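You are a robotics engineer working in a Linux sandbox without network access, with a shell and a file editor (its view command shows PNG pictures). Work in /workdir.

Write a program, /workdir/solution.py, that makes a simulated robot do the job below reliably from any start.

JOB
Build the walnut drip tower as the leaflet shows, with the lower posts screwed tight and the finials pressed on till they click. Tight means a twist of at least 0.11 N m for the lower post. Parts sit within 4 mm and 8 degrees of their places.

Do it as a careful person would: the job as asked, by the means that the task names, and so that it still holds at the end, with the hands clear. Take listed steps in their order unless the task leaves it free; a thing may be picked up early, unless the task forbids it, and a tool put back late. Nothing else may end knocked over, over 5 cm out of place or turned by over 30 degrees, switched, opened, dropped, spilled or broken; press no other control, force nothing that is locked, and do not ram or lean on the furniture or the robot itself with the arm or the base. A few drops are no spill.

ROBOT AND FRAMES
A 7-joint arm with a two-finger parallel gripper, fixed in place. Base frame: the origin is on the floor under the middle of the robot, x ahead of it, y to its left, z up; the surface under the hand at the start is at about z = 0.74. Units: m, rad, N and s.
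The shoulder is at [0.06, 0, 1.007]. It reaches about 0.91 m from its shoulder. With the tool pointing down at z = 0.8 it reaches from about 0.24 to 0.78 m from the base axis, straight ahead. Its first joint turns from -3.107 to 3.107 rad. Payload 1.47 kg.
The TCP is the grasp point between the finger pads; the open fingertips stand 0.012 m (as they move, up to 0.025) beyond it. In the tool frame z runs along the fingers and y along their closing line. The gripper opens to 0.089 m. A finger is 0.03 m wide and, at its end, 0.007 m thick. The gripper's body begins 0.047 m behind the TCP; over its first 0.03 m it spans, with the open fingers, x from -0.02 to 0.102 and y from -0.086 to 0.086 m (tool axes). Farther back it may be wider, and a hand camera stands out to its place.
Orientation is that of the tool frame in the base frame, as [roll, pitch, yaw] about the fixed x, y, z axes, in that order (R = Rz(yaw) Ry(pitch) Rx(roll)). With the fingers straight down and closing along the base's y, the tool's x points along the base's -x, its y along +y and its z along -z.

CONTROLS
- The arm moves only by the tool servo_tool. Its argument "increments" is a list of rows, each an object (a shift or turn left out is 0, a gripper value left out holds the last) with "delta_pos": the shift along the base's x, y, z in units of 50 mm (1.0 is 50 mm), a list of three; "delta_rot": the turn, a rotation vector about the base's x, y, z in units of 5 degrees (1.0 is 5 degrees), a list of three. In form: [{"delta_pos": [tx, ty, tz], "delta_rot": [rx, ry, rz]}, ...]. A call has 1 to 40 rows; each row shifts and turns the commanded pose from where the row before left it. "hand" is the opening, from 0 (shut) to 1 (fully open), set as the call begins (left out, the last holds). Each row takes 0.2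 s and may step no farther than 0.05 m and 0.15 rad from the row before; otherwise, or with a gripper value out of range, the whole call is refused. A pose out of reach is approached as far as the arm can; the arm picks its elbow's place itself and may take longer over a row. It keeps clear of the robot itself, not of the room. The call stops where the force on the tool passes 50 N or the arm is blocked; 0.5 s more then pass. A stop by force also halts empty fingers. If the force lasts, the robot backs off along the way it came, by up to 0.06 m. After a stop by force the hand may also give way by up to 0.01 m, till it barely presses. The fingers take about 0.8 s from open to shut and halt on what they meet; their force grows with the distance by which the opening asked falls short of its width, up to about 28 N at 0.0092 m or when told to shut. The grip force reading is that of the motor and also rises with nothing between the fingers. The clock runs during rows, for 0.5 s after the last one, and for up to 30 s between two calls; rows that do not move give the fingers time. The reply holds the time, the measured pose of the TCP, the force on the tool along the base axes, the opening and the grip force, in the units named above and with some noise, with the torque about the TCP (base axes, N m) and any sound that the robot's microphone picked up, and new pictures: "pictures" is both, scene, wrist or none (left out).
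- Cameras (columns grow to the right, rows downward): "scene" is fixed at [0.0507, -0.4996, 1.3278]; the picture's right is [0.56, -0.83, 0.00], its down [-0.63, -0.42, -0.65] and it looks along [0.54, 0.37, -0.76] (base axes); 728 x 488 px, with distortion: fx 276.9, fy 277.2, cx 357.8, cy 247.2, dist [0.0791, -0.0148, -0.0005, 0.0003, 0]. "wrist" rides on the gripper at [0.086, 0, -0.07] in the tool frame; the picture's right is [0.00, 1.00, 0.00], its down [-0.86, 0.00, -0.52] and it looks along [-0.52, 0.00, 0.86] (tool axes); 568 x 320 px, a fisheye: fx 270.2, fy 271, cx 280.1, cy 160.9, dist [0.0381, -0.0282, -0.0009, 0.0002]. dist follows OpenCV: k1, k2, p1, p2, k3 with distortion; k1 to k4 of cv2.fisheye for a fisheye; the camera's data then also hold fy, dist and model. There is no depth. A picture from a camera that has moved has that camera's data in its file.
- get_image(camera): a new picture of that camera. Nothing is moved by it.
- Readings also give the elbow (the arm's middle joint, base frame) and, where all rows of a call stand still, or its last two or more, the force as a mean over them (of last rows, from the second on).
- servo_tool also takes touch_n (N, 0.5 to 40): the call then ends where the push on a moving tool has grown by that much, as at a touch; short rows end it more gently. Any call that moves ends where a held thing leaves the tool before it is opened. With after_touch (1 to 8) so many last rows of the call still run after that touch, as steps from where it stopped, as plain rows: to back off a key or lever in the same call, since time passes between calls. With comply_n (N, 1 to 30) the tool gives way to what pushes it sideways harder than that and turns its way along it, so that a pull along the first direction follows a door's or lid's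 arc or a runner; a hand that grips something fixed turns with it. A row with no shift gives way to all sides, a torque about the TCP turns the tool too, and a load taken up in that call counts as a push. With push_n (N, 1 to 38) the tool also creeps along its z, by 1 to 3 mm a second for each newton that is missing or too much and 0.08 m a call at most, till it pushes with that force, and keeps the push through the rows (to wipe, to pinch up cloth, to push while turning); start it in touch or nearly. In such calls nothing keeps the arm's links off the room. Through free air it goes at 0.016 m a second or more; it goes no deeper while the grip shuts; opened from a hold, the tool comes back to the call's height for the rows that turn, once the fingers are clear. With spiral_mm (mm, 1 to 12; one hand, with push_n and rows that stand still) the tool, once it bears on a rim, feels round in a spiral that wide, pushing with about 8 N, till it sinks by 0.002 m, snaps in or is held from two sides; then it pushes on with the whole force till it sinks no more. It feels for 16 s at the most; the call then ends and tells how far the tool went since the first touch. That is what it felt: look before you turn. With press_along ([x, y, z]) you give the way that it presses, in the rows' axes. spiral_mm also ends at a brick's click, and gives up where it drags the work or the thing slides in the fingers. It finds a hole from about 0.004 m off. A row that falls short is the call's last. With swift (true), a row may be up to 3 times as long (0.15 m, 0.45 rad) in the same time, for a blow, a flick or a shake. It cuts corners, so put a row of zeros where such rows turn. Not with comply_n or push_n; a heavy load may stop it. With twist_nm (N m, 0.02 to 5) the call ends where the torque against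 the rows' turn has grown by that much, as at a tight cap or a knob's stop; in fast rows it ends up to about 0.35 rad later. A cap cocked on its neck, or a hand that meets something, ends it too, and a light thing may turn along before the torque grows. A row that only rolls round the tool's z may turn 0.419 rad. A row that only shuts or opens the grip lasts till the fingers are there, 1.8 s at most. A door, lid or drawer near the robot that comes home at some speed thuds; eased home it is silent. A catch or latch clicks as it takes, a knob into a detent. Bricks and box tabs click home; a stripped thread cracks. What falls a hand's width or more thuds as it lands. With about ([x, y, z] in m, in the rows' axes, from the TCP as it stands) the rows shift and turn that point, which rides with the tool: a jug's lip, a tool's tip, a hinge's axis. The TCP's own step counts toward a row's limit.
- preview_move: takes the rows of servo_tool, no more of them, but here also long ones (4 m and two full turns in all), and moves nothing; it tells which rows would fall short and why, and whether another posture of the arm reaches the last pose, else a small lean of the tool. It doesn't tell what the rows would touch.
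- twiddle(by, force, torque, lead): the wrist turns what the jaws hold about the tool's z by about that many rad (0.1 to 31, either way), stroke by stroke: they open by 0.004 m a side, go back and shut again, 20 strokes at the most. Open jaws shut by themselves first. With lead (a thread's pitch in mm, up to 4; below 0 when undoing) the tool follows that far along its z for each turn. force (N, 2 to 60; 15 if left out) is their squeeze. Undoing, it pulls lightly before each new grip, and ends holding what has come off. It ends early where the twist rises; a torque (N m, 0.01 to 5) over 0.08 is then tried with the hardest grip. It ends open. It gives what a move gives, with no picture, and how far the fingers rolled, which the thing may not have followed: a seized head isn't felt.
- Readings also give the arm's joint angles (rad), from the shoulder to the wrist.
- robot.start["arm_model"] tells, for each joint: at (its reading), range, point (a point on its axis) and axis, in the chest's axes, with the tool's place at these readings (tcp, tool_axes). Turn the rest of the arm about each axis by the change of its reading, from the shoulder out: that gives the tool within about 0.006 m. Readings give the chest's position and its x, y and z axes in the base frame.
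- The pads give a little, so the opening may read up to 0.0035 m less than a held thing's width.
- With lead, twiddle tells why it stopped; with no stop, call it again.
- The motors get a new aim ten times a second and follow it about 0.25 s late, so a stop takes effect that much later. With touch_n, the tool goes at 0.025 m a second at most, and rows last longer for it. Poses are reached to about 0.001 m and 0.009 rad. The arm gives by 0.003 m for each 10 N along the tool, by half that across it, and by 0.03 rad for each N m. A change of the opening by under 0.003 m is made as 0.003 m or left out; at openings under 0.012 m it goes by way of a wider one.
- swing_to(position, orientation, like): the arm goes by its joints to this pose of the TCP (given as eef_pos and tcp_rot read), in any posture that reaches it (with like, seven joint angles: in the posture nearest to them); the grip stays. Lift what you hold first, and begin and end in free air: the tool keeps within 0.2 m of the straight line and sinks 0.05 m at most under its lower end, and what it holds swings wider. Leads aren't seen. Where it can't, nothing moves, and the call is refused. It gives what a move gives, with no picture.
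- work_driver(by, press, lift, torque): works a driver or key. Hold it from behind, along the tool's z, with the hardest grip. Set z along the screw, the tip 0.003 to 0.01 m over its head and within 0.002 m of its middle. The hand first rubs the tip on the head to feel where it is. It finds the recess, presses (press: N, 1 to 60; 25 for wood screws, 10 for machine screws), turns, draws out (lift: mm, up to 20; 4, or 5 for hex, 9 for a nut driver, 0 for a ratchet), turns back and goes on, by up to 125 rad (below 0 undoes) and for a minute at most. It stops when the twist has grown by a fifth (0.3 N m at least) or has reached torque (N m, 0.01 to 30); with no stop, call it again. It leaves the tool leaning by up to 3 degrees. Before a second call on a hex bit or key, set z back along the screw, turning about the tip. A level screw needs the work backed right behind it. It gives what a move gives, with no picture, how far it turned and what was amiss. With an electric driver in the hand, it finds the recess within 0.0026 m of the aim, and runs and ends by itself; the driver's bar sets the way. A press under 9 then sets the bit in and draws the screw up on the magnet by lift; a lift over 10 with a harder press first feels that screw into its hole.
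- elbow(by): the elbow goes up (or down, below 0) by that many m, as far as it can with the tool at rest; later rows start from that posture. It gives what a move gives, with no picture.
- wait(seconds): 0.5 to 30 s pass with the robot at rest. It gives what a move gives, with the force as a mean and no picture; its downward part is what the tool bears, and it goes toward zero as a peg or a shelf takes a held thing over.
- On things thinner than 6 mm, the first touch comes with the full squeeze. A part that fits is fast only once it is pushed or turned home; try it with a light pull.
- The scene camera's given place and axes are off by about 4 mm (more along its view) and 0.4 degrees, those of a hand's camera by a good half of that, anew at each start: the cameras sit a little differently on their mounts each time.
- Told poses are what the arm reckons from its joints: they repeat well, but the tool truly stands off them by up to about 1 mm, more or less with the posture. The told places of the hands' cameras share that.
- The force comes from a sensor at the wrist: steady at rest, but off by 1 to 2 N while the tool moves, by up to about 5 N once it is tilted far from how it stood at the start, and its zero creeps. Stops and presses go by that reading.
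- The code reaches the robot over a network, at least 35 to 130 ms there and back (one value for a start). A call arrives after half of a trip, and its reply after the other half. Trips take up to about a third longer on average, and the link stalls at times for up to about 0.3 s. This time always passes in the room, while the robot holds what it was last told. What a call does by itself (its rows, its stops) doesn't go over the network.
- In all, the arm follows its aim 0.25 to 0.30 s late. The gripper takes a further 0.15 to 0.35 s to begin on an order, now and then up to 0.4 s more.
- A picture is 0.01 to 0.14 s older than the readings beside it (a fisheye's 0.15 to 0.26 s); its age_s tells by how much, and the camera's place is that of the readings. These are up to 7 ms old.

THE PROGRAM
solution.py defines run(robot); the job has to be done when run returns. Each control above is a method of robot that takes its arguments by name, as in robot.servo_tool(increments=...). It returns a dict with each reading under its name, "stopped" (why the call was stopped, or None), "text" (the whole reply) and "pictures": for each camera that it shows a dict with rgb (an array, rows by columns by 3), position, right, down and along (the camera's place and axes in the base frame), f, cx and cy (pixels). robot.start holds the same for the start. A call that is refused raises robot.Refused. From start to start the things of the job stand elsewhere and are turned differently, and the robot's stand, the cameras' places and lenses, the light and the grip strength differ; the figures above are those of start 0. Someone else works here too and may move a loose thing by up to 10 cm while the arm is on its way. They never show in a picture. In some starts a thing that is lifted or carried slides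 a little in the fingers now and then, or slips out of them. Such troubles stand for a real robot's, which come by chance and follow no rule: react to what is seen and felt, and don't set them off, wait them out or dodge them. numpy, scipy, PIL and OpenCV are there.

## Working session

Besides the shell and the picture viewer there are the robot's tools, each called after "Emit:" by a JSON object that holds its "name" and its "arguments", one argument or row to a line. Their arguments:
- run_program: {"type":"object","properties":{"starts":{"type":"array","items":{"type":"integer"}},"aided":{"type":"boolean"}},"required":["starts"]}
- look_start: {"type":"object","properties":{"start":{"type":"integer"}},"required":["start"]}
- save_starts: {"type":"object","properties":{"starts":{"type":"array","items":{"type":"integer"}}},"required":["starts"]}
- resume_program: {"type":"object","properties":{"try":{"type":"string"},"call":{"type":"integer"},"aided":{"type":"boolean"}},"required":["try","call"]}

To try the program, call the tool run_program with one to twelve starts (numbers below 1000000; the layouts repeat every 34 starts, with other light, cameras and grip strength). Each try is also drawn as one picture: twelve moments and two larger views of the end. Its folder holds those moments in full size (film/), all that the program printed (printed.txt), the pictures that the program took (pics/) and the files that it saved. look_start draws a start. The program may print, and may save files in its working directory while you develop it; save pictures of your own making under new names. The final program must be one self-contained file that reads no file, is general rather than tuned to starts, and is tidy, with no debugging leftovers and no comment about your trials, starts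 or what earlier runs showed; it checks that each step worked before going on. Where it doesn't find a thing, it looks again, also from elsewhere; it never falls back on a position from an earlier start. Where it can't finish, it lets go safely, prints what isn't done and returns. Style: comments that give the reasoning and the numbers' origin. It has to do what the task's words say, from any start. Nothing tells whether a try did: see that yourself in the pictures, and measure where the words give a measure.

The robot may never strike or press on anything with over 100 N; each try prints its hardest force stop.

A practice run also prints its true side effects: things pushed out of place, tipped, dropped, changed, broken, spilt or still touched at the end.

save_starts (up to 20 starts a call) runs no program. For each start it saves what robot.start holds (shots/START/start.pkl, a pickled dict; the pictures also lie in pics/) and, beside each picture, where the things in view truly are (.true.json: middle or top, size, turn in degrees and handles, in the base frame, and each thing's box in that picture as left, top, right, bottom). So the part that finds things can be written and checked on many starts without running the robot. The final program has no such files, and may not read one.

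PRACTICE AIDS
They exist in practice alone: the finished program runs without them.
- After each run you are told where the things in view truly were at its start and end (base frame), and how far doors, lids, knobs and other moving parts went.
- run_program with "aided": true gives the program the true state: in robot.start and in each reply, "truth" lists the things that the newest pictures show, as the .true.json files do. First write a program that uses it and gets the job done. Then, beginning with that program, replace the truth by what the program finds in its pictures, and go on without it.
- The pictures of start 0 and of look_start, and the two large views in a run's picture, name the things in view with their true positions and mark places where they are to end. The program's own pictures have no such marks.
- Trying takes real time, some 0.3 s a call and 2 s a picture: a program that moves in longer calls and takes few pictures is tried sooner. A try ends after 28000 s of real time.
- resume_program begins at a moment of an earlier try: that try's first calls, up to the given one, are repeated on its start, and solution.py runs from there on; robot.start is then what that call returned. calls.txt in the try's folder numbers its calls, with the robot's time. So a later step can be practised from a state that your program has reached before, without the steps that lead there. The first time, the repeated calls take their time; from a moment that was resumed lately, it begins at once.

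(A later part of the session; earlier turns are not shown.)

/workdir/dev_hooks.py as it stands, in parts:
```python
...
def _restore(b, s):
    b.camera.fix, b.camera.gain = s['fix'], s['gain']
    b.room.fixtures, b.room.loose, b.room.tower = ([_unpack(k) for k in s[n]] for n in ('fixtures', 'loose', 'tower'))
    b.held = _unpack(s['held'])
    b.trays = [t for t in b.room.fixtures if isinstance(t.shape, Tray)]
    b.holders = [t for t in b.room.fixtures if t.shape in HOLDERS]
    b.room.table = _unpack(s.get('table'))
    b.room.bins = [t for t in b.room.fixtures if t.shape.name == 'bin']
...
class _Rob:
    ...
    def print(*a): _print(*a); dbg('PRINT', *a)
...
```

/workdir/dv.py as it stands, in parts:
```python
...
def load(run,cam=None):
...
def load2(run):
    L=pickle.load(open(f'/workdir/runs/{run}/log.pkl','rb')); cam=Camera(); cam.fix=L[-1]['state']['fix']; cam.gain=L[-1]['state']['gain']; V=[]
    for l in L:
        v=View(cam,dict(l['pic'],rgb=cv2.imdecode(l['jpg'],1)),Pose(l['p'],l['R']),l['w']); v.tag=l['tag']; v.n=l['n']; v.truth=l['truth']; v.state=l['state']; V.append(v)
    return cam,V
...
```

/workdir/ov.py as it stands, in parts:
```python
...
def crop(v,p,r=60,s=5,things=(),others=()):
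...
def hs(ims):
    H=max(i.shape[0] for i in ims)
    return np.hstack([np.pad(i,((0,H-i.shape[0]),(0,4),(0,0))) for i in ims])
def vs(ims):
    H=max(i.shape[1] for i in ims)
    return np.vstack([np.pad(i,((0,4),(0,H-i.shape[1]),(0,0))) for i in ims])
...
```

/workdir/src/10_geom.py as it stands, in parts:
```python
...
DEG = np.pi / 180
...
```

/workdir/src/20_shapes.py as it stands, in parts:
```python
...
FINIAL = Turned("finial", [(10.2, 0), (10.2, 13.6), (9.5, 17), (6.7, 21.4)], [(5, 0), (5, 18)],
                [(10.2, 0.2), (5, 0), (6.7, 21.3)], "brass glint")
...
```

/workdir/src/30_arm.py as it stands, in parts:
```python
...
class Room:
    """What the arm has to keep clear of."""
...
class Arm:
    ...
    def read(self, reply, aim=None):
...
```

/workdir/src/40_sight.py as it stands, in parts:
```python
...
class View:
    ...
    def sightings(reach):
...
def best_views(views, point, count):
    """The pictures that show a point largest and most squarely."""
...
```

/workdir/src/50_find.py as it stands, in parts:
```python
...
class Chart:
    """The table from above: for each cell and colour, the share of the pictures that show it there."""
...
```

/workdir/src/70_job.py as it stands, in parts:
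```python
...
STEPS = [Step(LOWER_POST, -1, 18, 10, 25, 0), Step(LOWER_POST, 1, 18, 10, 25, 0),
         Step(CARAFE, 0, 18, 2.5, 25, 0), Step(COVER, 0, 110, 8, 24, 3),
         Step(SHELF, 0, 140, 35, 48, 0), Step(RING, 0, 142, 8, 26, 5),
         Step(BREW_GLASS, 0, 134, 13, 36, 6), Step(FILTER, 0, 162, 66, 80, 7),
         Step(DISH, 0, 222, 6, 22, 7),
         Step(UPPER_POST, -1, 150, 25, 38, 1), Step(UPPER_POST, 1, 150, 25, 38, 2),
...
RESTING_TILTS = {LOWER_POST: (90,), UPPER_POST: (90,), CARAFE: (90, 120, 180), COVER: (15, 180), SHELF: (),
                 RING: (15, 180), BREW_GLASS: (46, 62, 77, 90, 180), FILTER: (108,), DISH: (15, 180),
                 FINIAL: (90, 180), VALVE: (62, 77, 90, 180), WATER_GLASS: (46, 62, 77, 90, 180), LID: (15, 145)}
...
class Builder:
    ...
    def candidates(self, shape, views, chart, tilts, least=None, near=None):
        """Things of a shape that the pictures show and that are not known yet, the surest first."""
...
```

Emit:
{"name": "run_program", "arguments": {
  "starts": [22,23,25,27,29,31,33,2],
  "aided": true
}}

```text
start 22: the program ran to its end; ended at 401 s after 160 calls; force stops 0; side effects: slowdrip seat on the floor; picture: runs/022_start22/film.png
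truly, at the start (base frame, m): walnut tower base middle [0.555, 0.244, 0.754], turned 107.0 degrees; upper post middle [0.439, 0.489, 0.82], turned -45.0 degrees; tower shelf middle [0.791, 0.119, 0.758], turned -45.0 degrees; white seat ring middle [0.629, 0.056, 0.754], turned -45.0 degrees; upper post middle [0.478, 0.45, 0.82], turned -45.0 degrees; tower shelf middle [0.733, 0.062, 0.758], turned -45.0 degrees; white seat ring middle [0.682, 0.003, 0.754], turned -45.0 degrees; drip carafe middle [0.291, 0.51, 0.796], turned -45.0 degrees; carafe cover middle [0.213, 0.453, 0.753], turned -45.0 degrees; brew glass middle [0.437, 0.399, 0.793], turned 150.0 degrees; stone filter middle [0.294, 0.393, 0.775], turned -45.0 degrees; shower dish middle [0.392, 0.168, 0.748], turned 125.0 degrees; drip valve middle [0.802, -0.114, 0.764], turned 46.0 degrees; water glass middle [0.165, 0.375, 0.794], turned 158.0 degrees; tower lid middle [0.581, -0.008, 0.76], turned 147.0 degrees; lower post middle [0.33, 0.598, 0.824], turned -45.0 degrees
truly, at the end (base frame, m): walnut tower base middle [0.555, 0.244, 0.754], turned 107.0 degrees; upper post middle [0.547, 0.067, 0.76], turned -22.0 degrees; tower shelf middle [0.791, 0.119, 0.758], turned -45.0 degrees; white seat ring middle [0.629, 0.056, 0.754], turned -45.0 degrees; tower shelf middle [0.733, 0.062, 0.758], turned -45.0 degrees; white seat ring middle [-0.821, -1.7, 0.027], turned 50.0 degrees; drip carafe middle [0.291, 0.51, 0.796], turned -45.0 degrees; carafe cover middle [0.213, 0.453, 0.753], turned -45.0 degrees; brew glass middle [0.589, 0.202, 0.788], turned 47.0 degrees; stone filter middle [0.294, 0.393, 0.775], turned -45.0 degrees; shower dish middle [0.392, 0.168, 0.748], turned 125.0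 degrees; drip valve middle [0.802, -0.114, 0.764], turned 46.0 degrees; water glass middle [0.165, 0.375, 0.794], turned 158.0 degrees; tower lid middle [0.468, 0.186, 0.754], turned 180.0 degrees; lower post middle [0.33, 0.598, 0.824], turned -45.0 degrees; lower post middle [0.368, 0.559, 0.825], turned -45.0 degrees
DROP upper post h 211 ('went', 8, 'z', 92, 'tilt', 0) thud
DROP brew glass h 191 ('went', 68, 'z', 47, 'tilt', 87) thud
DROP finial h 317 None thud
DROP seat ring h 348 ('went', 2343, 'z', -713, 'tilt', 90) thudthud, thud, thud
DROP tower lid h 407 ('went', 34, 'z', 14, 'tilt', 0) thud
DROP upper post h 186 ('went', 270, 'z', 20, 'tilt', 82) thudthud

start 23: the program ran to its end; ended at 478 s after 184 calls; force stops 0; side effects: slowdrip tank on the floor; picture: runs/022_start23/film.png
truly, at the start (base frame, m): walnut tower base middle [0.527, -0.206, 0.754], turned -71.0 degrees; upper post middle [0.606, 0.035, 0.82], turned -90.0 degrees; tower shelf middle [0.594, -0.475, 0.758], turned -90.0 degrees; white seat ring middle [0.434, -0.405, 0.754], turned -90.0 degrees; upper post middle [0.606, -0.02, 0.82], turned -90.0 degrees; tower shelf middle [0.512, -0.475, 0.758], turned -90.0 degrees; white seat ring middle [0.434, -0.48, 0.754], turned -90.0 degrees; drip carafe middle [0.516, 0.155, 0.796], turned -90.0 degrees; carafe cover middle [0.421, 0.17, 0.753], turned -90.0 degrees; brew glass middle [0.363, -0.109, 0.787], turned -156.0 degrees; stone filter middle [0.473, 0.074, 0.775], turned -11.0 degrees; shower dish middle [0.365, -0.203, 0.748], turned -89.0 degrees; drip valve middle [0.357, -0.583, 0.77], turned -177.0 degrees; water glass middle [0.354, 0.11, 0.794], turned -90.0 degrees; tower lid middle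 [0.347, -0.478, 0.76], turned -83.0 degrees; lower post middle [0.606, 0.19, 0.824], turned -90.0 degrees
truly, at the end (base frame, m): 
DROP tower lid h 433 ('went', 86, 'z', 23, 'tilt', 26) thud
DROP lower post h 61 ('went', 86, 'z', 28, 'tilt', 90) 
DROP stone filter h 143 ('went', 12, 'z', 35, 'tilt', 0) thud
DROP lower post h 140 None 
DROP water glass h 303 ('went', 20, 'z', -704, 'tilt', 61) thud, thudthud
DROP finial h 306 None thud, thud
DROP shelf h 207 ('went', 20, 'z', 34, 'tilt', 16) thud
DROP seat ring h 310 None thud

start 25: the program ran to its end; ended at 258 s after 90 calls; force stops 0; side effects: none; picture: runs/022_start25/film.png
truly, at the start (base frame, m): walnut tower base middle [0.411, -0.052, 0.754], turned 114.0 degrees; upper post middle [0.556, 0.185, 0.82], turned -90.0 degrees; tower shelf middle [0.544, -0.352, 0.758], turned -95.0 degrees; white seat ring middle [0.39, -0.269, 0.754], turned -95.0 degrees; upper post middle [0.556, 0.13, 0.82], turned -90.0 degrees; tower shelf middle [0.462, -0.345, 0.758], turned -95.0 degrees; white seat ring middle [0.288, -0.403, 0.754], turned -96.0 degrees; drip carafe middle [0.477, 0.302, 0.796], turned -83.0 degrees; carafe cover middle [0.371, 0.32, 0.753], turned -90.0 degrees; brew glass middle [0.442, 0.137, 0.793], turned 159.0 degrees; stone filter middle [0.386, 0.22, 0.775], turned -90.0 degrees; shower dish middle [0.333, 0.129, 0.754], turned 100.0 degrees; drip valve middle [0.368, -0.519, 0.764], turned 60.0 degrees; water glass middle [0.278, 0.281, 0.795], turned -80.0 degrees; tower lid middle [0.31, -0.308, 0.76], turned -95.0 degrees; lower post middle [0.556, 0.34, 0.824], turned -90.0 degrees
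truly, at the end (base frame, m): walnut tower base middle [0.411, -0.052, 0.754], turned 114.0 degrees; upper post middle [0.415, 0.035, 0.832], turned -93.0 degrees; tower shelf middle [0.544, -0.352, 0.758], turned -95.0 degrees; white seat ring middle [0.39, -0.269, 0.754], turned -95.0 degrees; upper post middle [0.556, 0.13, 0.82], turned -90.0 degrees; tower shelf middle [0.462, -0.345, 0.758], turned -95.0 degrees; white seat ring middle [0.288, -0.403, 0.754], turned -96.0 degrees; drip carafe middle [0.477, 0.302, 0.796], turned -83.0 degrees; carafe cover middle [0.371, 0.32, 0.753], turned -90.0 degrees; brew glass middle [0.442, 0.137, 0.793], turned 159.0 degrees; stone filter middle [0.377, 0.165, 0.775], turned -115.0 degrees; shower dish middle [0.375, -0.036, 0.769], turned 31.0 degrees; drip valve middle [0.368, -0.519, 0.764], turned 60.0 degrees; water glass middle [0.279, 0.282, 0.794], turned -78.0 degrees; tower lid middle [0.31, -0.308, 0.76], turned -95.0 degrees; lower post middle [0.556, 0.34, 0.824], turned -90.0 degrees
DROP shower dish h 275 ('went', 17, 'z', 29, 'tilt', 0) thud
DROP finial h 85 None 
DROP upper post h 197 ('went', 8, 'z', 92, 'tilt', 0) thud

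start 27: the program ran to its end; ended at 484 s after 205 calls; force stops 0; side effects: none; picture: runs/022_start27/film.png
truly, at the start (base frame, m): walnut tower base middle [0.45, 0.327, 0.754], turned 67.0 degrees; upper post middle [0.374, 0.564, 0.82], turned -44.0 degrees; tower shelf middle [0.721, 0.19, 0.758], turned -45.0 degrees; white seat ring middle [0.558, 0.127, 0.754], turned -45.0 degrees; upper post middle [0.414, 0.526, 0.82], turned -44.0 degrees; tower shelf middle [0.663, 0.132, 0.758], turned -45.0 degrees; white seat ring middle [0.611, 0.074, 0.754], turned -45.0 degrees; drip carafe middle [0.225, 0.583, 0.796], turned -44.0 degrees; carafe cover middle [0.108, 0.504, 0.753], turned 59.0 degrees; brew glass middle [0.326, 0.493, 0.793], turned -44.0 degrees; stone filter middle [0.231, 0.466, 0.775], turned -44.0 degrees; shower dish middle [0.213, 0.374, 0.754], turned -139.0 degrees; drip valve middle [0.7, -0.075, 0.764], turned 107.0 degrees; water glass middle [0.146, 0.435, 0.794], turned -44.0 degrees; tower lid middle [0.578, -0.007, 0.76], turned 55.0 degrees; lower post middle [0.263, 0.672, 0.824], turned -44.0 degrees
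truly, at the end (base frame, m): walnut tower base middle [0.45, 0.327, 0.754], turned 67.0 degrees; upper post middle [0.374, 0.564, 0.82], turned -44.0 degrees; tower shelf middle [0.602, 0.279, 0.745], turned 47.0 degrees; white seat ring middle [0.46, 0.315, 0.776], turned 114.0 degrees; upper post middle [0.414, 0.526, 0.82], turned -44.0 degrees; tower shelf middle [0.663, 0.132, 0.758], turned -45.0 degrees; white seat ring middle [0.549, 0.307, 0.748], turned 8.0 degrees; drip carafe middle [0.225, 0.583, 0.796], turned -44.0 degrees; carafe cover middle [0.187, 0.491, 0.753], turned 36.0 degrees; brew glass middle [0.326, 0.493, 0.793], turned -44.0 degrees; stone filter middle [0.439, 0.208, 0.762], turned 75.0 degrees; shower dish middle [0.417, 0.303, 0.769], turned 167.0 degrees; drip valve middle [0.7, -0.075, 0.764], turned 107.0 degrees; water glass middle [0.146, 0.435, 0.794], turned -44.0 degrees; tower lid middle [0.515, 0.126, 0.761], turned 24.0 degrees; lower post middle [0.372, 0.503, 0.76], turned -147.0 degrees
DROP seat ring h 152 ('went', 75, 'z', 8, 'tilt', 180) thud
DROP shelf h 161 ('went', 14, 'z', 5, 'tilt', 0) thud
DROP carafe cover h 168 ('went', 14, 'z', 13, 'tilt', 0) 
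DROP lower post h 106 ('went', 77, 'z', 20, 'tilt', 96) thud
DROP stone filter h 272 ('went', 130, 'z', 22, 'tilt', 128) thud
DROP shower dish h 274 ('went', 10, 'z', 29, 'tilt', 0) thud
DROP tower lid h 308 ('went', 34, 'z', 21, 'tilt', 142) thud
DROP seat ring h 328 ('went', 27, 'z', 36, 'tilt', 32) thud
DROP lower post h 84 None thud

start 29: the program ran to its end; ended at 486 s after 188 calls; force stops 0; side effects: slowdrip lid is still touched; picture: runs/022_start29/film.png
truly, at the start (base frame, m): walnut tower base middle [0.538, -0.145, 0.754], turned 52.0 degrees; upper post middle [0.615, 0.09, 0.82], turned -90.0 degrees; tower shelf middle [0.594, -0.425, 0.758], turned -90.0 degrees; white seat ring middle [0.434, -0.355, 0.754], turned -90.0 degrees; upper post middle [0.615, 0.035, 0.82], turned -90.0 degrees; tower shelf middle [0.512, -0.425, 0.758], turned -90.0 degrees; white seat ring middle [0.357, -0.466, 0.754], turned -107.0 degrees; drip carafe middle [0.526, 0.21, 0.796], turned -90.0 degrees; carafe cover middle [0.431, 0.226, 0.753], turned -90.0 degrees; brew glass middle [0.496, 0.046, 0.793], turned -130.0 degrees; stone filter middle [0.445, 0.126, 0.775], turned -90.0 degrees; shower dish middle [0.373, -0.12, 0.748], turned -121.0 degrees; drip valve middle [0.337, -0.557, 0.77], turned 166.0 degrees; water glass middle [0.364, 0.166, 0.794], turned -90.0 degrees; tower lid middle [0.344, -0.371, 0.76], turned -32.0 degrees; lower post middle [0.616, 0.245, 0.824], turned -90.0 degrees
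truly, at the end (base frame, m): walnut tower base middle [0.538, -0.145, 0.754], turned 52.0 degrees; upper post middle [0.615, 0.09, 0.82], turned -90.0 degrees; tower shelf middle [0.532, -0.128, 0.771], turned 60.0 degrees; white seat ring middle [0.428, -0.368, 0.754], turned -88.0 degrees; upper post middle [0.615, 0.035, 0.82], turned -90.0 degrees; tower shelf middle [0.512, -0.425, 0.758], turned -90.0 degrees; white seat ring middle [0.559, -0.255, 0.766], turned -136.0 degrees; drip carafe middle [0.526, 0.21, 0.796], turned -90.0 degrees; carafe cover middle [0.431, 0.226, 0.753], turned -90.0 degrees; brew glass middle [0.479, 0.119, 0.774], turned -142.0 degrees; stone filter middle [0.365, 0.061, 0.76], turned 142.0 degrees; shower dish middle [0.373, -0.12, 0.748], turned -122.0 degrees; drip valve middle [0.337, -0.557, 0.77], turned 166.0 degrees; water glass middle [0.42, 0.038, 0.776], turned -149.0 degrees; tower lid middle [0.091, -0.071, 0.154], turned 60.0 degrees; lower post middle [0.601, -0.251, 0.758], turned -97.0 degrees
DROP tower lid h 425 ('went', 417, 'z', -586, 'tilt', 180) thudthud
DROP stone filter h 167 ('went', 32, 'z', 21, 'tilt', 109) 
DROP lower post h 188 ('went', 143, 'z', 16, 'tilt', 90) thud
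DROP water glass h 245 ('went', 77, 'z', 36, 'tilt', 90) thud
DROP finial h 320 None thud
DROP shelf h 206 ('went', 27, 'z', 31, 'tilt', 10) thud
DROP seat ring h 342 ('went', 63, 'z', 26, 'tilt', 129) thud

start 31: the program ran to its end; ended at 446 s after 187 calls; force stops 0; side effects: none; picture: runs/022_start31/film.png
truly, at the start (base frame, m): walnut tower base middle [0.528, -0.188, 0.754], turned -12.0 degrees; upper post middle [0.606, 0.085, 0.82], turned -90.0 degrees; tower shelf middle [0.594, -0.425, 0.758], turned -90.0 degrees; white seat ring middle [0.434, -0.355, 0.754], turned -90.0 degrees; upper post middle [0.606, 0.03, 0.82], turned -90.0 degrees; tower shelf middle [0.512, -0.425, 0.758], turned -90.0 degrees; white seat ring middle [0.434, -0.43, 0.754], turned -90.0 degrees; drip carafe middle [0.516, 0.205, 0.796], turned -90.0 degrees; carafe cover middle [0.421, 0.22, 0.753], turned -90.0 degrees; brew glass middle [0.521, 0.07, 0.793], turned -90.0 degrees; stone filter middle [0.41, 0.086, 0.775], turned -176.0 degrees; shower dish middle [0.402, -0.057, 0.748], turned 99.0 degrees; drip valve middle [0.462, -0.639, 0.764], turned 45.0 degrees; water glass middle [0.354, 0.16, 0.794], turned -90.0 degrees; tower lid middle [0.358, -0.4, 0.76], turned -90.0 degrees; lower post middle [0.606, 0.24, 0.824], turned -90.0 degrees
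truly, at the end (base frame, m): walnut tower base middle [0.528, -0.188, 0.754], turned -12.0 degrees; upper post middle [0.509, -0.084, 0.761], turned 20.0 degrees; tower shelf middle [0.57, -0.408, 0.764], turned -79.0 degrees; white seat ring middle [0.434, -0.355, 0.754], turned -90.0 degrees; upper post middle [0.606, 0.03, 0.82], turned -90.0 degrees; tower shelf middle [0.512, -0.425, 0.758], turned -90.0 degrees; white seat ring middle [0.46, -0.195, 0.772], turned 128.0 degrees; drip carafe middle [0.503, 0.201, 0.796], turned -93.0 degrees; carafe cover middle [0.421, 0.22, 0.753], turned -90.0 degrees; brew glass middle [0.565, -0.035, 0.768], turned 72.0 degrees; stone filter middle [0.555, -0.203, 0.773], turned 34.0 degrees; shower dish middle [0.467, -0.134, 0.766], turned 63.0 degrees; drip valve middle [0.462, -0.639, 0.764], turned 45.0 degrees; water glass middle [0.354, 0.16, 0.794], turned -90.0 degrees; tower lid middle [0.358, -0.4, 0.76], turned -90.0 degrees; lower post middle [0.606, 0.24, 0.824], turned -90.0 degrees
DROP shower dish h 243 ('went', 11, 'z', 28, 'tilt', 5) thud
DROP drip carafe h 120 ('went', 11, 'z', 56, 'tilt', 0) thud
DROP finial h 321 None thud
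DROP upper post h 157 ('went', 96, 'z', 21, 'tilt', 81) thud
DROP stone filter h 270 ('went', 89, 'z', 33, 'tilt', 109) thud
DROP shelf h 93 ('went', 20, 'z', 24, 'tilt', 8) 
DROP brew glass h 168 ('went', 90, 'z', 28, 'tilt', 90) thud
DROP seat ring h 159 ('went', 101, 'z', 32, 'tilt', 167) thud

start 33: the program ran to its end; ended at 467 s after 181 calls; force stops 0; side effects: slowdrip tank on the floor; picture: runs/022_start33/film.png
truly, at the start (base frame, m): walnut tower base middle [0.533, -0.109, 0.754], turned 140.0 degrees; upper post middle [0.617, 0.136, 0.82], turned -90.0 degrees; tower shelf middle [0.594, -0.375, 0.758], turned -90.0 degrees; white seat ring middle [0.434, -0.305, 0.754], turned -90.0 degrees; upper post middle [0.617, 0.081, 0.82], turned -90.0 degrees; tower shelf middle [0.512, -0.375, 0.758], turned -90.0 degrees; white seat ring middle [0.434, -0.38, 0.754], turned -90.0 degrees; drip carafe middle [0.54, 0.272, 0.796], turned 97.0 degrees; carafe cover middle [0.432, 0.271, 0.753], turned -90.0 degrees; brew glass middle [0.476, 0.066, 0.793], turned -67.0 degrees; stone filter middle [0.507, 0.179, 0.775], turned 169.0 degrees; shower dish middle [0.32, -0.044, 0.748], turned 135.0 degrees; drip valve middle [0.376, -0.584, 0.764], turned -147.0 degrees; water glass middle [0.351, 0.273, 0.794], turned -57.0 degrees; tower lid middle [0.347, -0.384, 0.76], turned -126.0 degrees; lower post middle [0.617, 0.291, 0.824], turned -90.0 degrees
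truly, at the end (base frame, m): walnut tower base middle [0.533, -0.109, 0.754], turned 140.0 degrees; upper post middle [0.617, 0.136, 0.82], turned -90.0 degrees; tower shelf middle [0.51, -0.155, 0.765], turned -41.0 degrees; white seat ring middle [0.434, -0.305, 0.754], turned -90.0 degrees; upper post middle [0.617, 0.081, 0.82], turned -90.0 degrees; tower shelf middle [0.512, -0.375, 0.758], turned -90.0 degrees; white seat ring middle [0.552, -0.094, 0.778], turned -63.0 degrees; drip carafe middle [0.54, 0.272, 0.796], turned 97.0 degrees; carafe cover middle [0.484, 0.133, 0.753], turned -88.0 degrees; brew glass middle [0.476, 0.066, 0.793], turned -67.0 degrees; stone filter middle [0.429, -0.229, 0.769], turned 143.0 degrees; shower dish middle [0.323, -0.045, 0.748], turned 135.0 degrees; drip valve middle [0.376, -0.584, 0.764], turned -147.0 degrees; water glass middle [0.635, 1.497, 0.03], turned -44.0 degrees; tower lid middle [0.543, -0.098, 0.772], turned -91.0 degrees; lower post middle [0.617, 0.291, 0.824], turned -90.0 degrees
DROP shower dish h 119 ('went', 3, 'z', 8, 'tilt', 0) thud
DROP tower lid h 415 ('went', 26, 'z', 32, 'tilt', 0) thud
DROP water glass h 288 ('went', 1487, 'z', -710, 'tilt', 90) thudthudthud
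DROP carafe cover h 149 ('went', 20, 'z', 13, 'tilt', 0) thud
DROP shelf h 211 ('went', 30, 'z', 25, 'tilt', 10) 
DROP finial h 150 None thud
DROP stone filter h 272 ('went', 159, 'z', 29, 'tilt', 0) thud
DROP seat ring h 326 ('went', 25, 'z', 38, 'tilt', 0) thud

start 2: the program ran to its end; ended at 469 s after 190 calls; force stops 0; side effects: slowdrip tank on the floor; slowdrip shelf was dropped, not set down; slowdrip high was dropped, not set down; slowdrip shelf was dropped, not set down; slowdrip tank was dropped, not set down; picture: runs/022_start2/film.png
truly, at the start (base frame, m): walnut tower base middle [0.538, 0.004, 0.754], turned -75.0 degrees; upper post middle [0.621, 0.24, 0.82], turned -90.0 degrees; tower shelf middle [0.594, -0.275, 0.758], turned -90.0 degrees; white seat ring middle [0.434, -0.205, 0.754], turned -90.0 degrees; upper post middle [0.621, 0.185, 0.82], turned -90.0 degrees; tower shelf middle [0.512, -0.275, 0.758], turned -90.0 degrees; white seat ring middle [0.434, -0.28, 0.754], turned -90.0 degrees; drip carafe middle [0.53, 0.359, 0.796], turned -90.0 degrees; carafe cover middle [0.435, 0.374, 0.753], turned -90.0 degrees; brew glass middle [0.408, 0.009, 0.787], turned -8.0 degrees; stone filter middle [0.448, 0.255, 0.775], turned -177.0 degrees; shower dish middle [0.356, 0.102, 0.748], turned -71.0 degrees; drip valve middle [0.45, -0.497, 0.764], turned -160.0 degrees; water glass middle [0.345, 0.28, 0.794], turned -114.0 degrees; tower lid middle [0.351, -0.271, 0.76], turned 90.0 degrees; lower post middle [0.619, 0.395, 0.824], turned -90.0 degrees
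truly, at the end (base frame, m): walnut tower base middle [0.538, 0.004, 0.754], turned -75.0 degrees; upper post middle [0.535, 0.06, 0.768], turned -95.0 degrees; tower shelf middle [0.543, 0.004, 0.779], turned -75.0 degrees; white seat ring middle [0.434, -0.205, 0.754], turned -90.0 degrees; upper post middle [0.621, 0.185, 0.82], turned -90.0 degrees; tower shelf middle [0.54, 0.006, 0.789], turned -72.0 degrees; white seat ring middle [0.486, -0.224, 0.757], turned -113.0 degrees; drip carafe middle [0.53, 0.359, 0.796], turned -90.0 degrees; carafe cover middle [0.407, 0.341, 0.753], turned -86.0 degrees; brew glass middle [0.311, 0.007, 0.768], turned -92.0 degrees; stone filter middle [0.448, 0.255, 0.775], turned -177.0 degrees; shower dish middle [0.356, 0.102, 0.748], turned -71.0 degrees; drip valve middle [0.391, -0.468, 0.754], turned -69.0 degrees; tower lid middle [0.351, -0.271, 0.76], turned 90.0 degrees; lower post middle [0.619, 0.395, 0.824], turned -90.0 degrees; lower post middle [0.62, 0.34, 0.825], turned -90.0 degrees
DROP water glass h 330 ('went', 299, 'z', -710, 'tilt', 90) thud, thudthud
DROP carafe cover h 140 ('went', 14, 'z', 13, 'tilt', 0) thud
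DROP upper post h 198 ('went', 93, 'z', 28, 'tilt', 90) thud
DROP seat ring h 134 ('went', 17, 'z', 30, 'tilt', 18) thud
DROP shelf h 330 ('went', 18, 'z', 39, 'tilt', 5) thud
DROP shelf h 226 ('went', 32, 'z', 49, 'tilt', 5) thud
DROP finial h 222 ('went', 272, 'z', 11, 'tilt', 0) thud
DROP drip valve h 122 ('went', 42, 'z', 14, 'tilt', 61) thud
```

```bash
cd /workdir && cat > dd.py <<'EOF'
exec(open('/workdir/ov.py').read())
class FB(Builder):
    def __init__(s,cam): s.room,s.camera,s.held,s.trays,s.holders=Room(),cam,None,[],[]
STARTS=[22,23,25,27,29,31,33,2]
def drops(start):
    run=f'022_start{start}'; cam,V=load2(run); D=pickle.load(open(f'/workdir/runs/{run}/drops.pkl','rb')); out=[]
    for i,d in enumerate(D):
        b=FB(cam); _restore(b,d['state']); b.room.fixtures=[t for t in b.room.fixtures if t.shape.name!='bin2']
        d.update(b=b,V=V[slice(*d['views'])],shape=STEPS[d['k']].shape,name=f'{start}.{i}',S=[v for v in V if v.tag.startswith('survey<_drops')]); out.append(d)
    return out
EOF
cat > /tmp/t.py <<'EOF'
exec(open('/workdir/dd.py').read())
ims=[]
for s in STARTS:
    for d in drops(s):
        u=d['u']
        if u and u['centre'][2]>.7:
            c=np.array(u['centre']); vs_=best_views(d['V'],c,1)
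            if not vs_: print(d['name'],'not in view'); continue
            v=vs_[0]; r=int(max(45,d['shape'].bound*1.15*270/np.linalg.norm(v.told.p-c)))
            im=cv2.resize(crop(v,c,r,3),(190,190),interpolation=cv2.INTER_AREA).copy()
            cv2.putText(im,f"{d['name']} {d['shape'].name[:10]} {u['tilt']}",(2,12),0,.42,(0,255,255),1); ims.append(im)
cv2.imwrite('v/a.png',vs([hs(ims[i:i+8]) for i in range(0,len(ims),8)]))
EOF
python3 /tmp/t.py
```

```text
25.0 not in view
33.0 not in view
```

View /workdir/v/a.png

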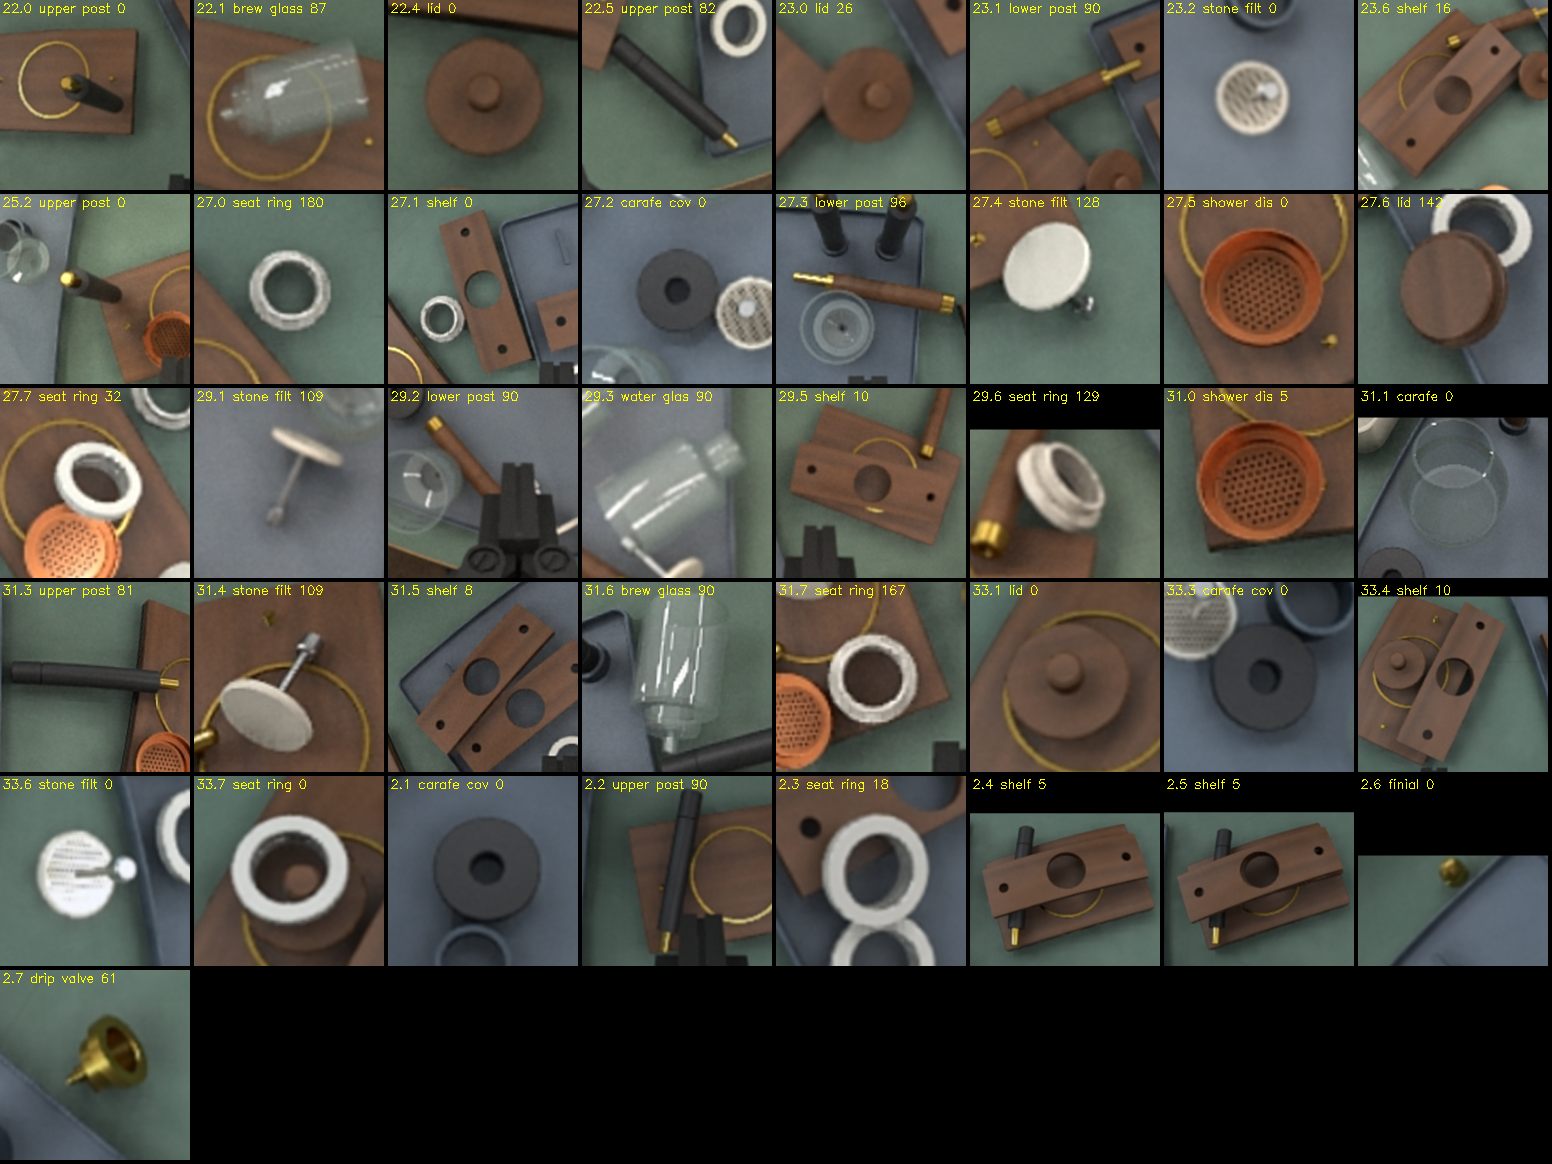

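```bash
cd /workdir && cat > t_hunt.py <<'EOF'
exec(open('/workdir/dd.py').read())
def label(t,d):
    u=d['u']; e=np.linalg.norm(t.middle-u['centre']) if u else 9
    if e<.02: return f"T({e*1000:.0f}mm,{t.pose.tilt/DEG-u['tilt']:+.0f})"
    for x in d['T']+[x for v in d['V'] for x in v.truth]:
        if NAMES.get(x['name'],FINIAL if 'finial' in x['name'] else 0) is t.shape and np.linalg.norm(t.middle-x['centre'])<.01: return 'other'
    return f'F{t.pose.tilt/DEG:.0f}'+('' if t.shape is not FINIAL else str((t.middle*1000).round()))
only=sys.argv[2:] 
for s in map(int,sys.argv[1].split(',')):
    for d in drops(s):
        if only and not any(o in d['shape'].name or o==d['name'] for o in only): continue
        if d['u'] and d['u']['centre'][2]<.7 or not d['V']: continue
        b,sh,V=d['b'],d['shape'],d['V']; t0=time.time(); ch=Chart(V)
        c=b.sightings(sh,V,ch,d['near']) if hasattr(b,'sightings') else b.candidates(sh,V,ch,[0],.1,d['near'])+(b.candidates(sh,V,ch,np.array(RESTING_TILTS[sh])*DEG,.1,d['near']) if RESTING_TILTS[sh] else [])
        c.sort(key=lambda t:-t.rating)
        print(d['name'],sh.name,d['u'] and (d['u']['tilt'],round(np.linalg.norm((d['u']['centre']-d['near'])[:2])*1000)),f'{time.time()-t0:.0f}s',' | '.join(f'{t.rating:.2f} {label(t,d)}' for t in c[:3]),flush=True)
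EOF
export OMP_NUM_THREADS=1; (timeout 560 python3 t_hunt.py 22,23,25,27 > /tmp/a.txt 2>&1 & timeout 560 python3 t_hunt.py 29,31,33,2 > /tmp/b.txt 2>&1; wait); cat /tmp/a.txt /tmp/b.txt | sort -k2,3 | cut -c1-170
```

```text
22.1 brew glass (87, 68) 29s 0.15 T(1mm,-1)
31.6 brew glass (90, 90) 28s 0.32 T(0mm,-1) | 0.12 F2 | 0.11 F90
31.1 carafe (0, 11) 17s 0.62 T(1mm,+0) | 0.17 F91 | 0.15 F90
2.1 carafe cover (0, 14) 7s 0.72 T(1mm,+0) | 0.72 T(2mm,+5) | 0.30 F179
27.2 carafe cover (0, 14) 9s 0.69 T(1mm,+10) | 0.68 T(1mm,+0) | 0.28 F14
33.3 carafe cover (0, 20) 8s 0.64 T(2mm,+6) | 0.64 T(1mm,+1) | 0.31 F19
2.7 drip valve (61, 42) 7s 0.48 T(1mm,+1)
2.6 finial (0, 272) 3s 0.75 F0[ 379. -327.  759.] | 0.64 F180[ 379. -327.  752.]
22.2 finial None 5s 0.56 F94[493. 318. 768.] | 0.45 F0[493. 319. 772.]
23.5 finial None 5s 0.49 F95[ 652. -344.  750.] | 0.36 F1[ 654. -346.  749.] | 0.29 F96[ 566. -248.  768.]
25.1 finial None 2s 0.49 F97[ 665. -411.  752.] | 0.40 F0[ 666. -411.  754.]
29.4 finial None 5s 0.28 F92[ 549. -206.  768.] | 0.26 F1[ 549. -205.  769.] | 0.19 F90[ 419. -369.  758.]
31.2 finial None 5s 0.53 F179[ 470. -279.  751.] | 0.42 F0[ 472. -281.  754.] | 0.20 F80[ 449. -147.  768.]
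33.5 finial None 5s 0.53 F91[ 416. -416.  756.] | 0.38 F0[ 415. -418.  756.]
22.4 lid (0, 34) 11s 0.60 T(1mm,+1) | 0.58 T(7mm,+160) | 0.29 F140
33.1 lid (0, 26) 14s 0.51 T(6mm,+12) | 0.26 F143 | 0.23 F150
27.6 lid (142, 34) 10s 0.57 T(2mm,+1) | 0.31 F143 | 0.31 F149
23.0 lid (26, 86) 14s 0.57 T(1mm,+1) | 0.27 F140 | 0.25 T(6mm,-25)
23.1 lower post (90, 86) 8s 0.42 F89 | 0.26 F88 | 0.20 F87
23.3 lower post None 7s 0.63 F86
27.3 lower post (96, 77) 9s 0.31 T(1mm,-14) | 0.22 F1 | 0.22 F87
27.8 lower post None 7s 0.38 F88 | 0.21 F94 | 0.20 F90
29.2 lower post (90, 143) 4s 0.65 T(1mm,-2)
2.3 seat ring (18, 17) 4s 
23.7 seat ring None 6s 
27.0 seat ring (180, 75) 7s 0.71 T(1mm,-0) | 0.53 T(1mm,-179)
27.7 seat ring (32, 27) 7s 0.59 other | 0.47 T(4mm,-14) | 0.41 other
29.6 seat ring (129, 63) 6s 0.12 T(15mm,-111)
31.7 seat ring (167, 101) 7s 0.67 T(3mm,-156) | 0.58 T(5mm,-166)
33.7 seat ring (0, 25) 7s 0.76 T(0mm,+1) | 0.75 T(0mm,+2)
27.1 shelf (0, 14) 10s 0.84 T(1mm,+1) | 0.14 F0
29.5 shelf (10, 27) 8s 0.28 F2 | 0.11 F1
33.4 shelf (10, 30) 11s 0.77 T(1mm,-3) | 0.12 F1
23.6 shelf (16, 20) 13s 0.27 T(11mm,-14) | 0.13 F2
2.4 shelf (5, 18) 8s 
2.5 shelf (5, 32) 7s 
31.5 shelf (8, 20) 7s 0.81 T(2mm,-2)
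27.5 shower dish (0, 10) 7s 0.61 T(1mm,+6) | 0.60 T(3mm,+1) | 0.27 F20
31.0 shower dish (5, 11) 7s 0.59 T(3mm,-2) | 0.57 T(4mm,+11) | 0.28 F180
23.2 stone filter (0, 12) 9s 0.57 T(1mm,+1) | 0.22 F107 | 0.21 F108
27.4 stone filter (128, 130) 7s 0.22 F1 | 0.13 F106
29.1 stone filter (109, 32) 7s 0.60 T(1mm,-0) | 0.19 F111
31.4 stone filter (109, 89) 9s 0.58 T(2mm,-1) | 0.21 F107 | 0.19 T(20mm,-108)
33.6 stone filter (0, 159) 8s 0.17 F109
2.2 upper post (90, 93) 8s 0.57 T(1mm,+3) | 0.28 F91 | 0.28 F93
22.0 upper post (0, 8) 10s 0.69 T(1mm,+0) | 0.37 F91 | 0.35 F85
22.5 upper post (82, 270) 9s 0.31 F86 | 0.30 F87 | 0.14 F1
25.2 upper post (0, 8) 10s 0.65 T(2mm,+0) | 0.35 F92 | 0.30 F94
31.3 upper post (81, 96) 10s 0.56 F98 | 0.24 F92 | 0.23 F2
29.3 water glass (90, 77) 23s 0.24 T(2mm,+0) | 0.15 F64 | 0.13 F62
```

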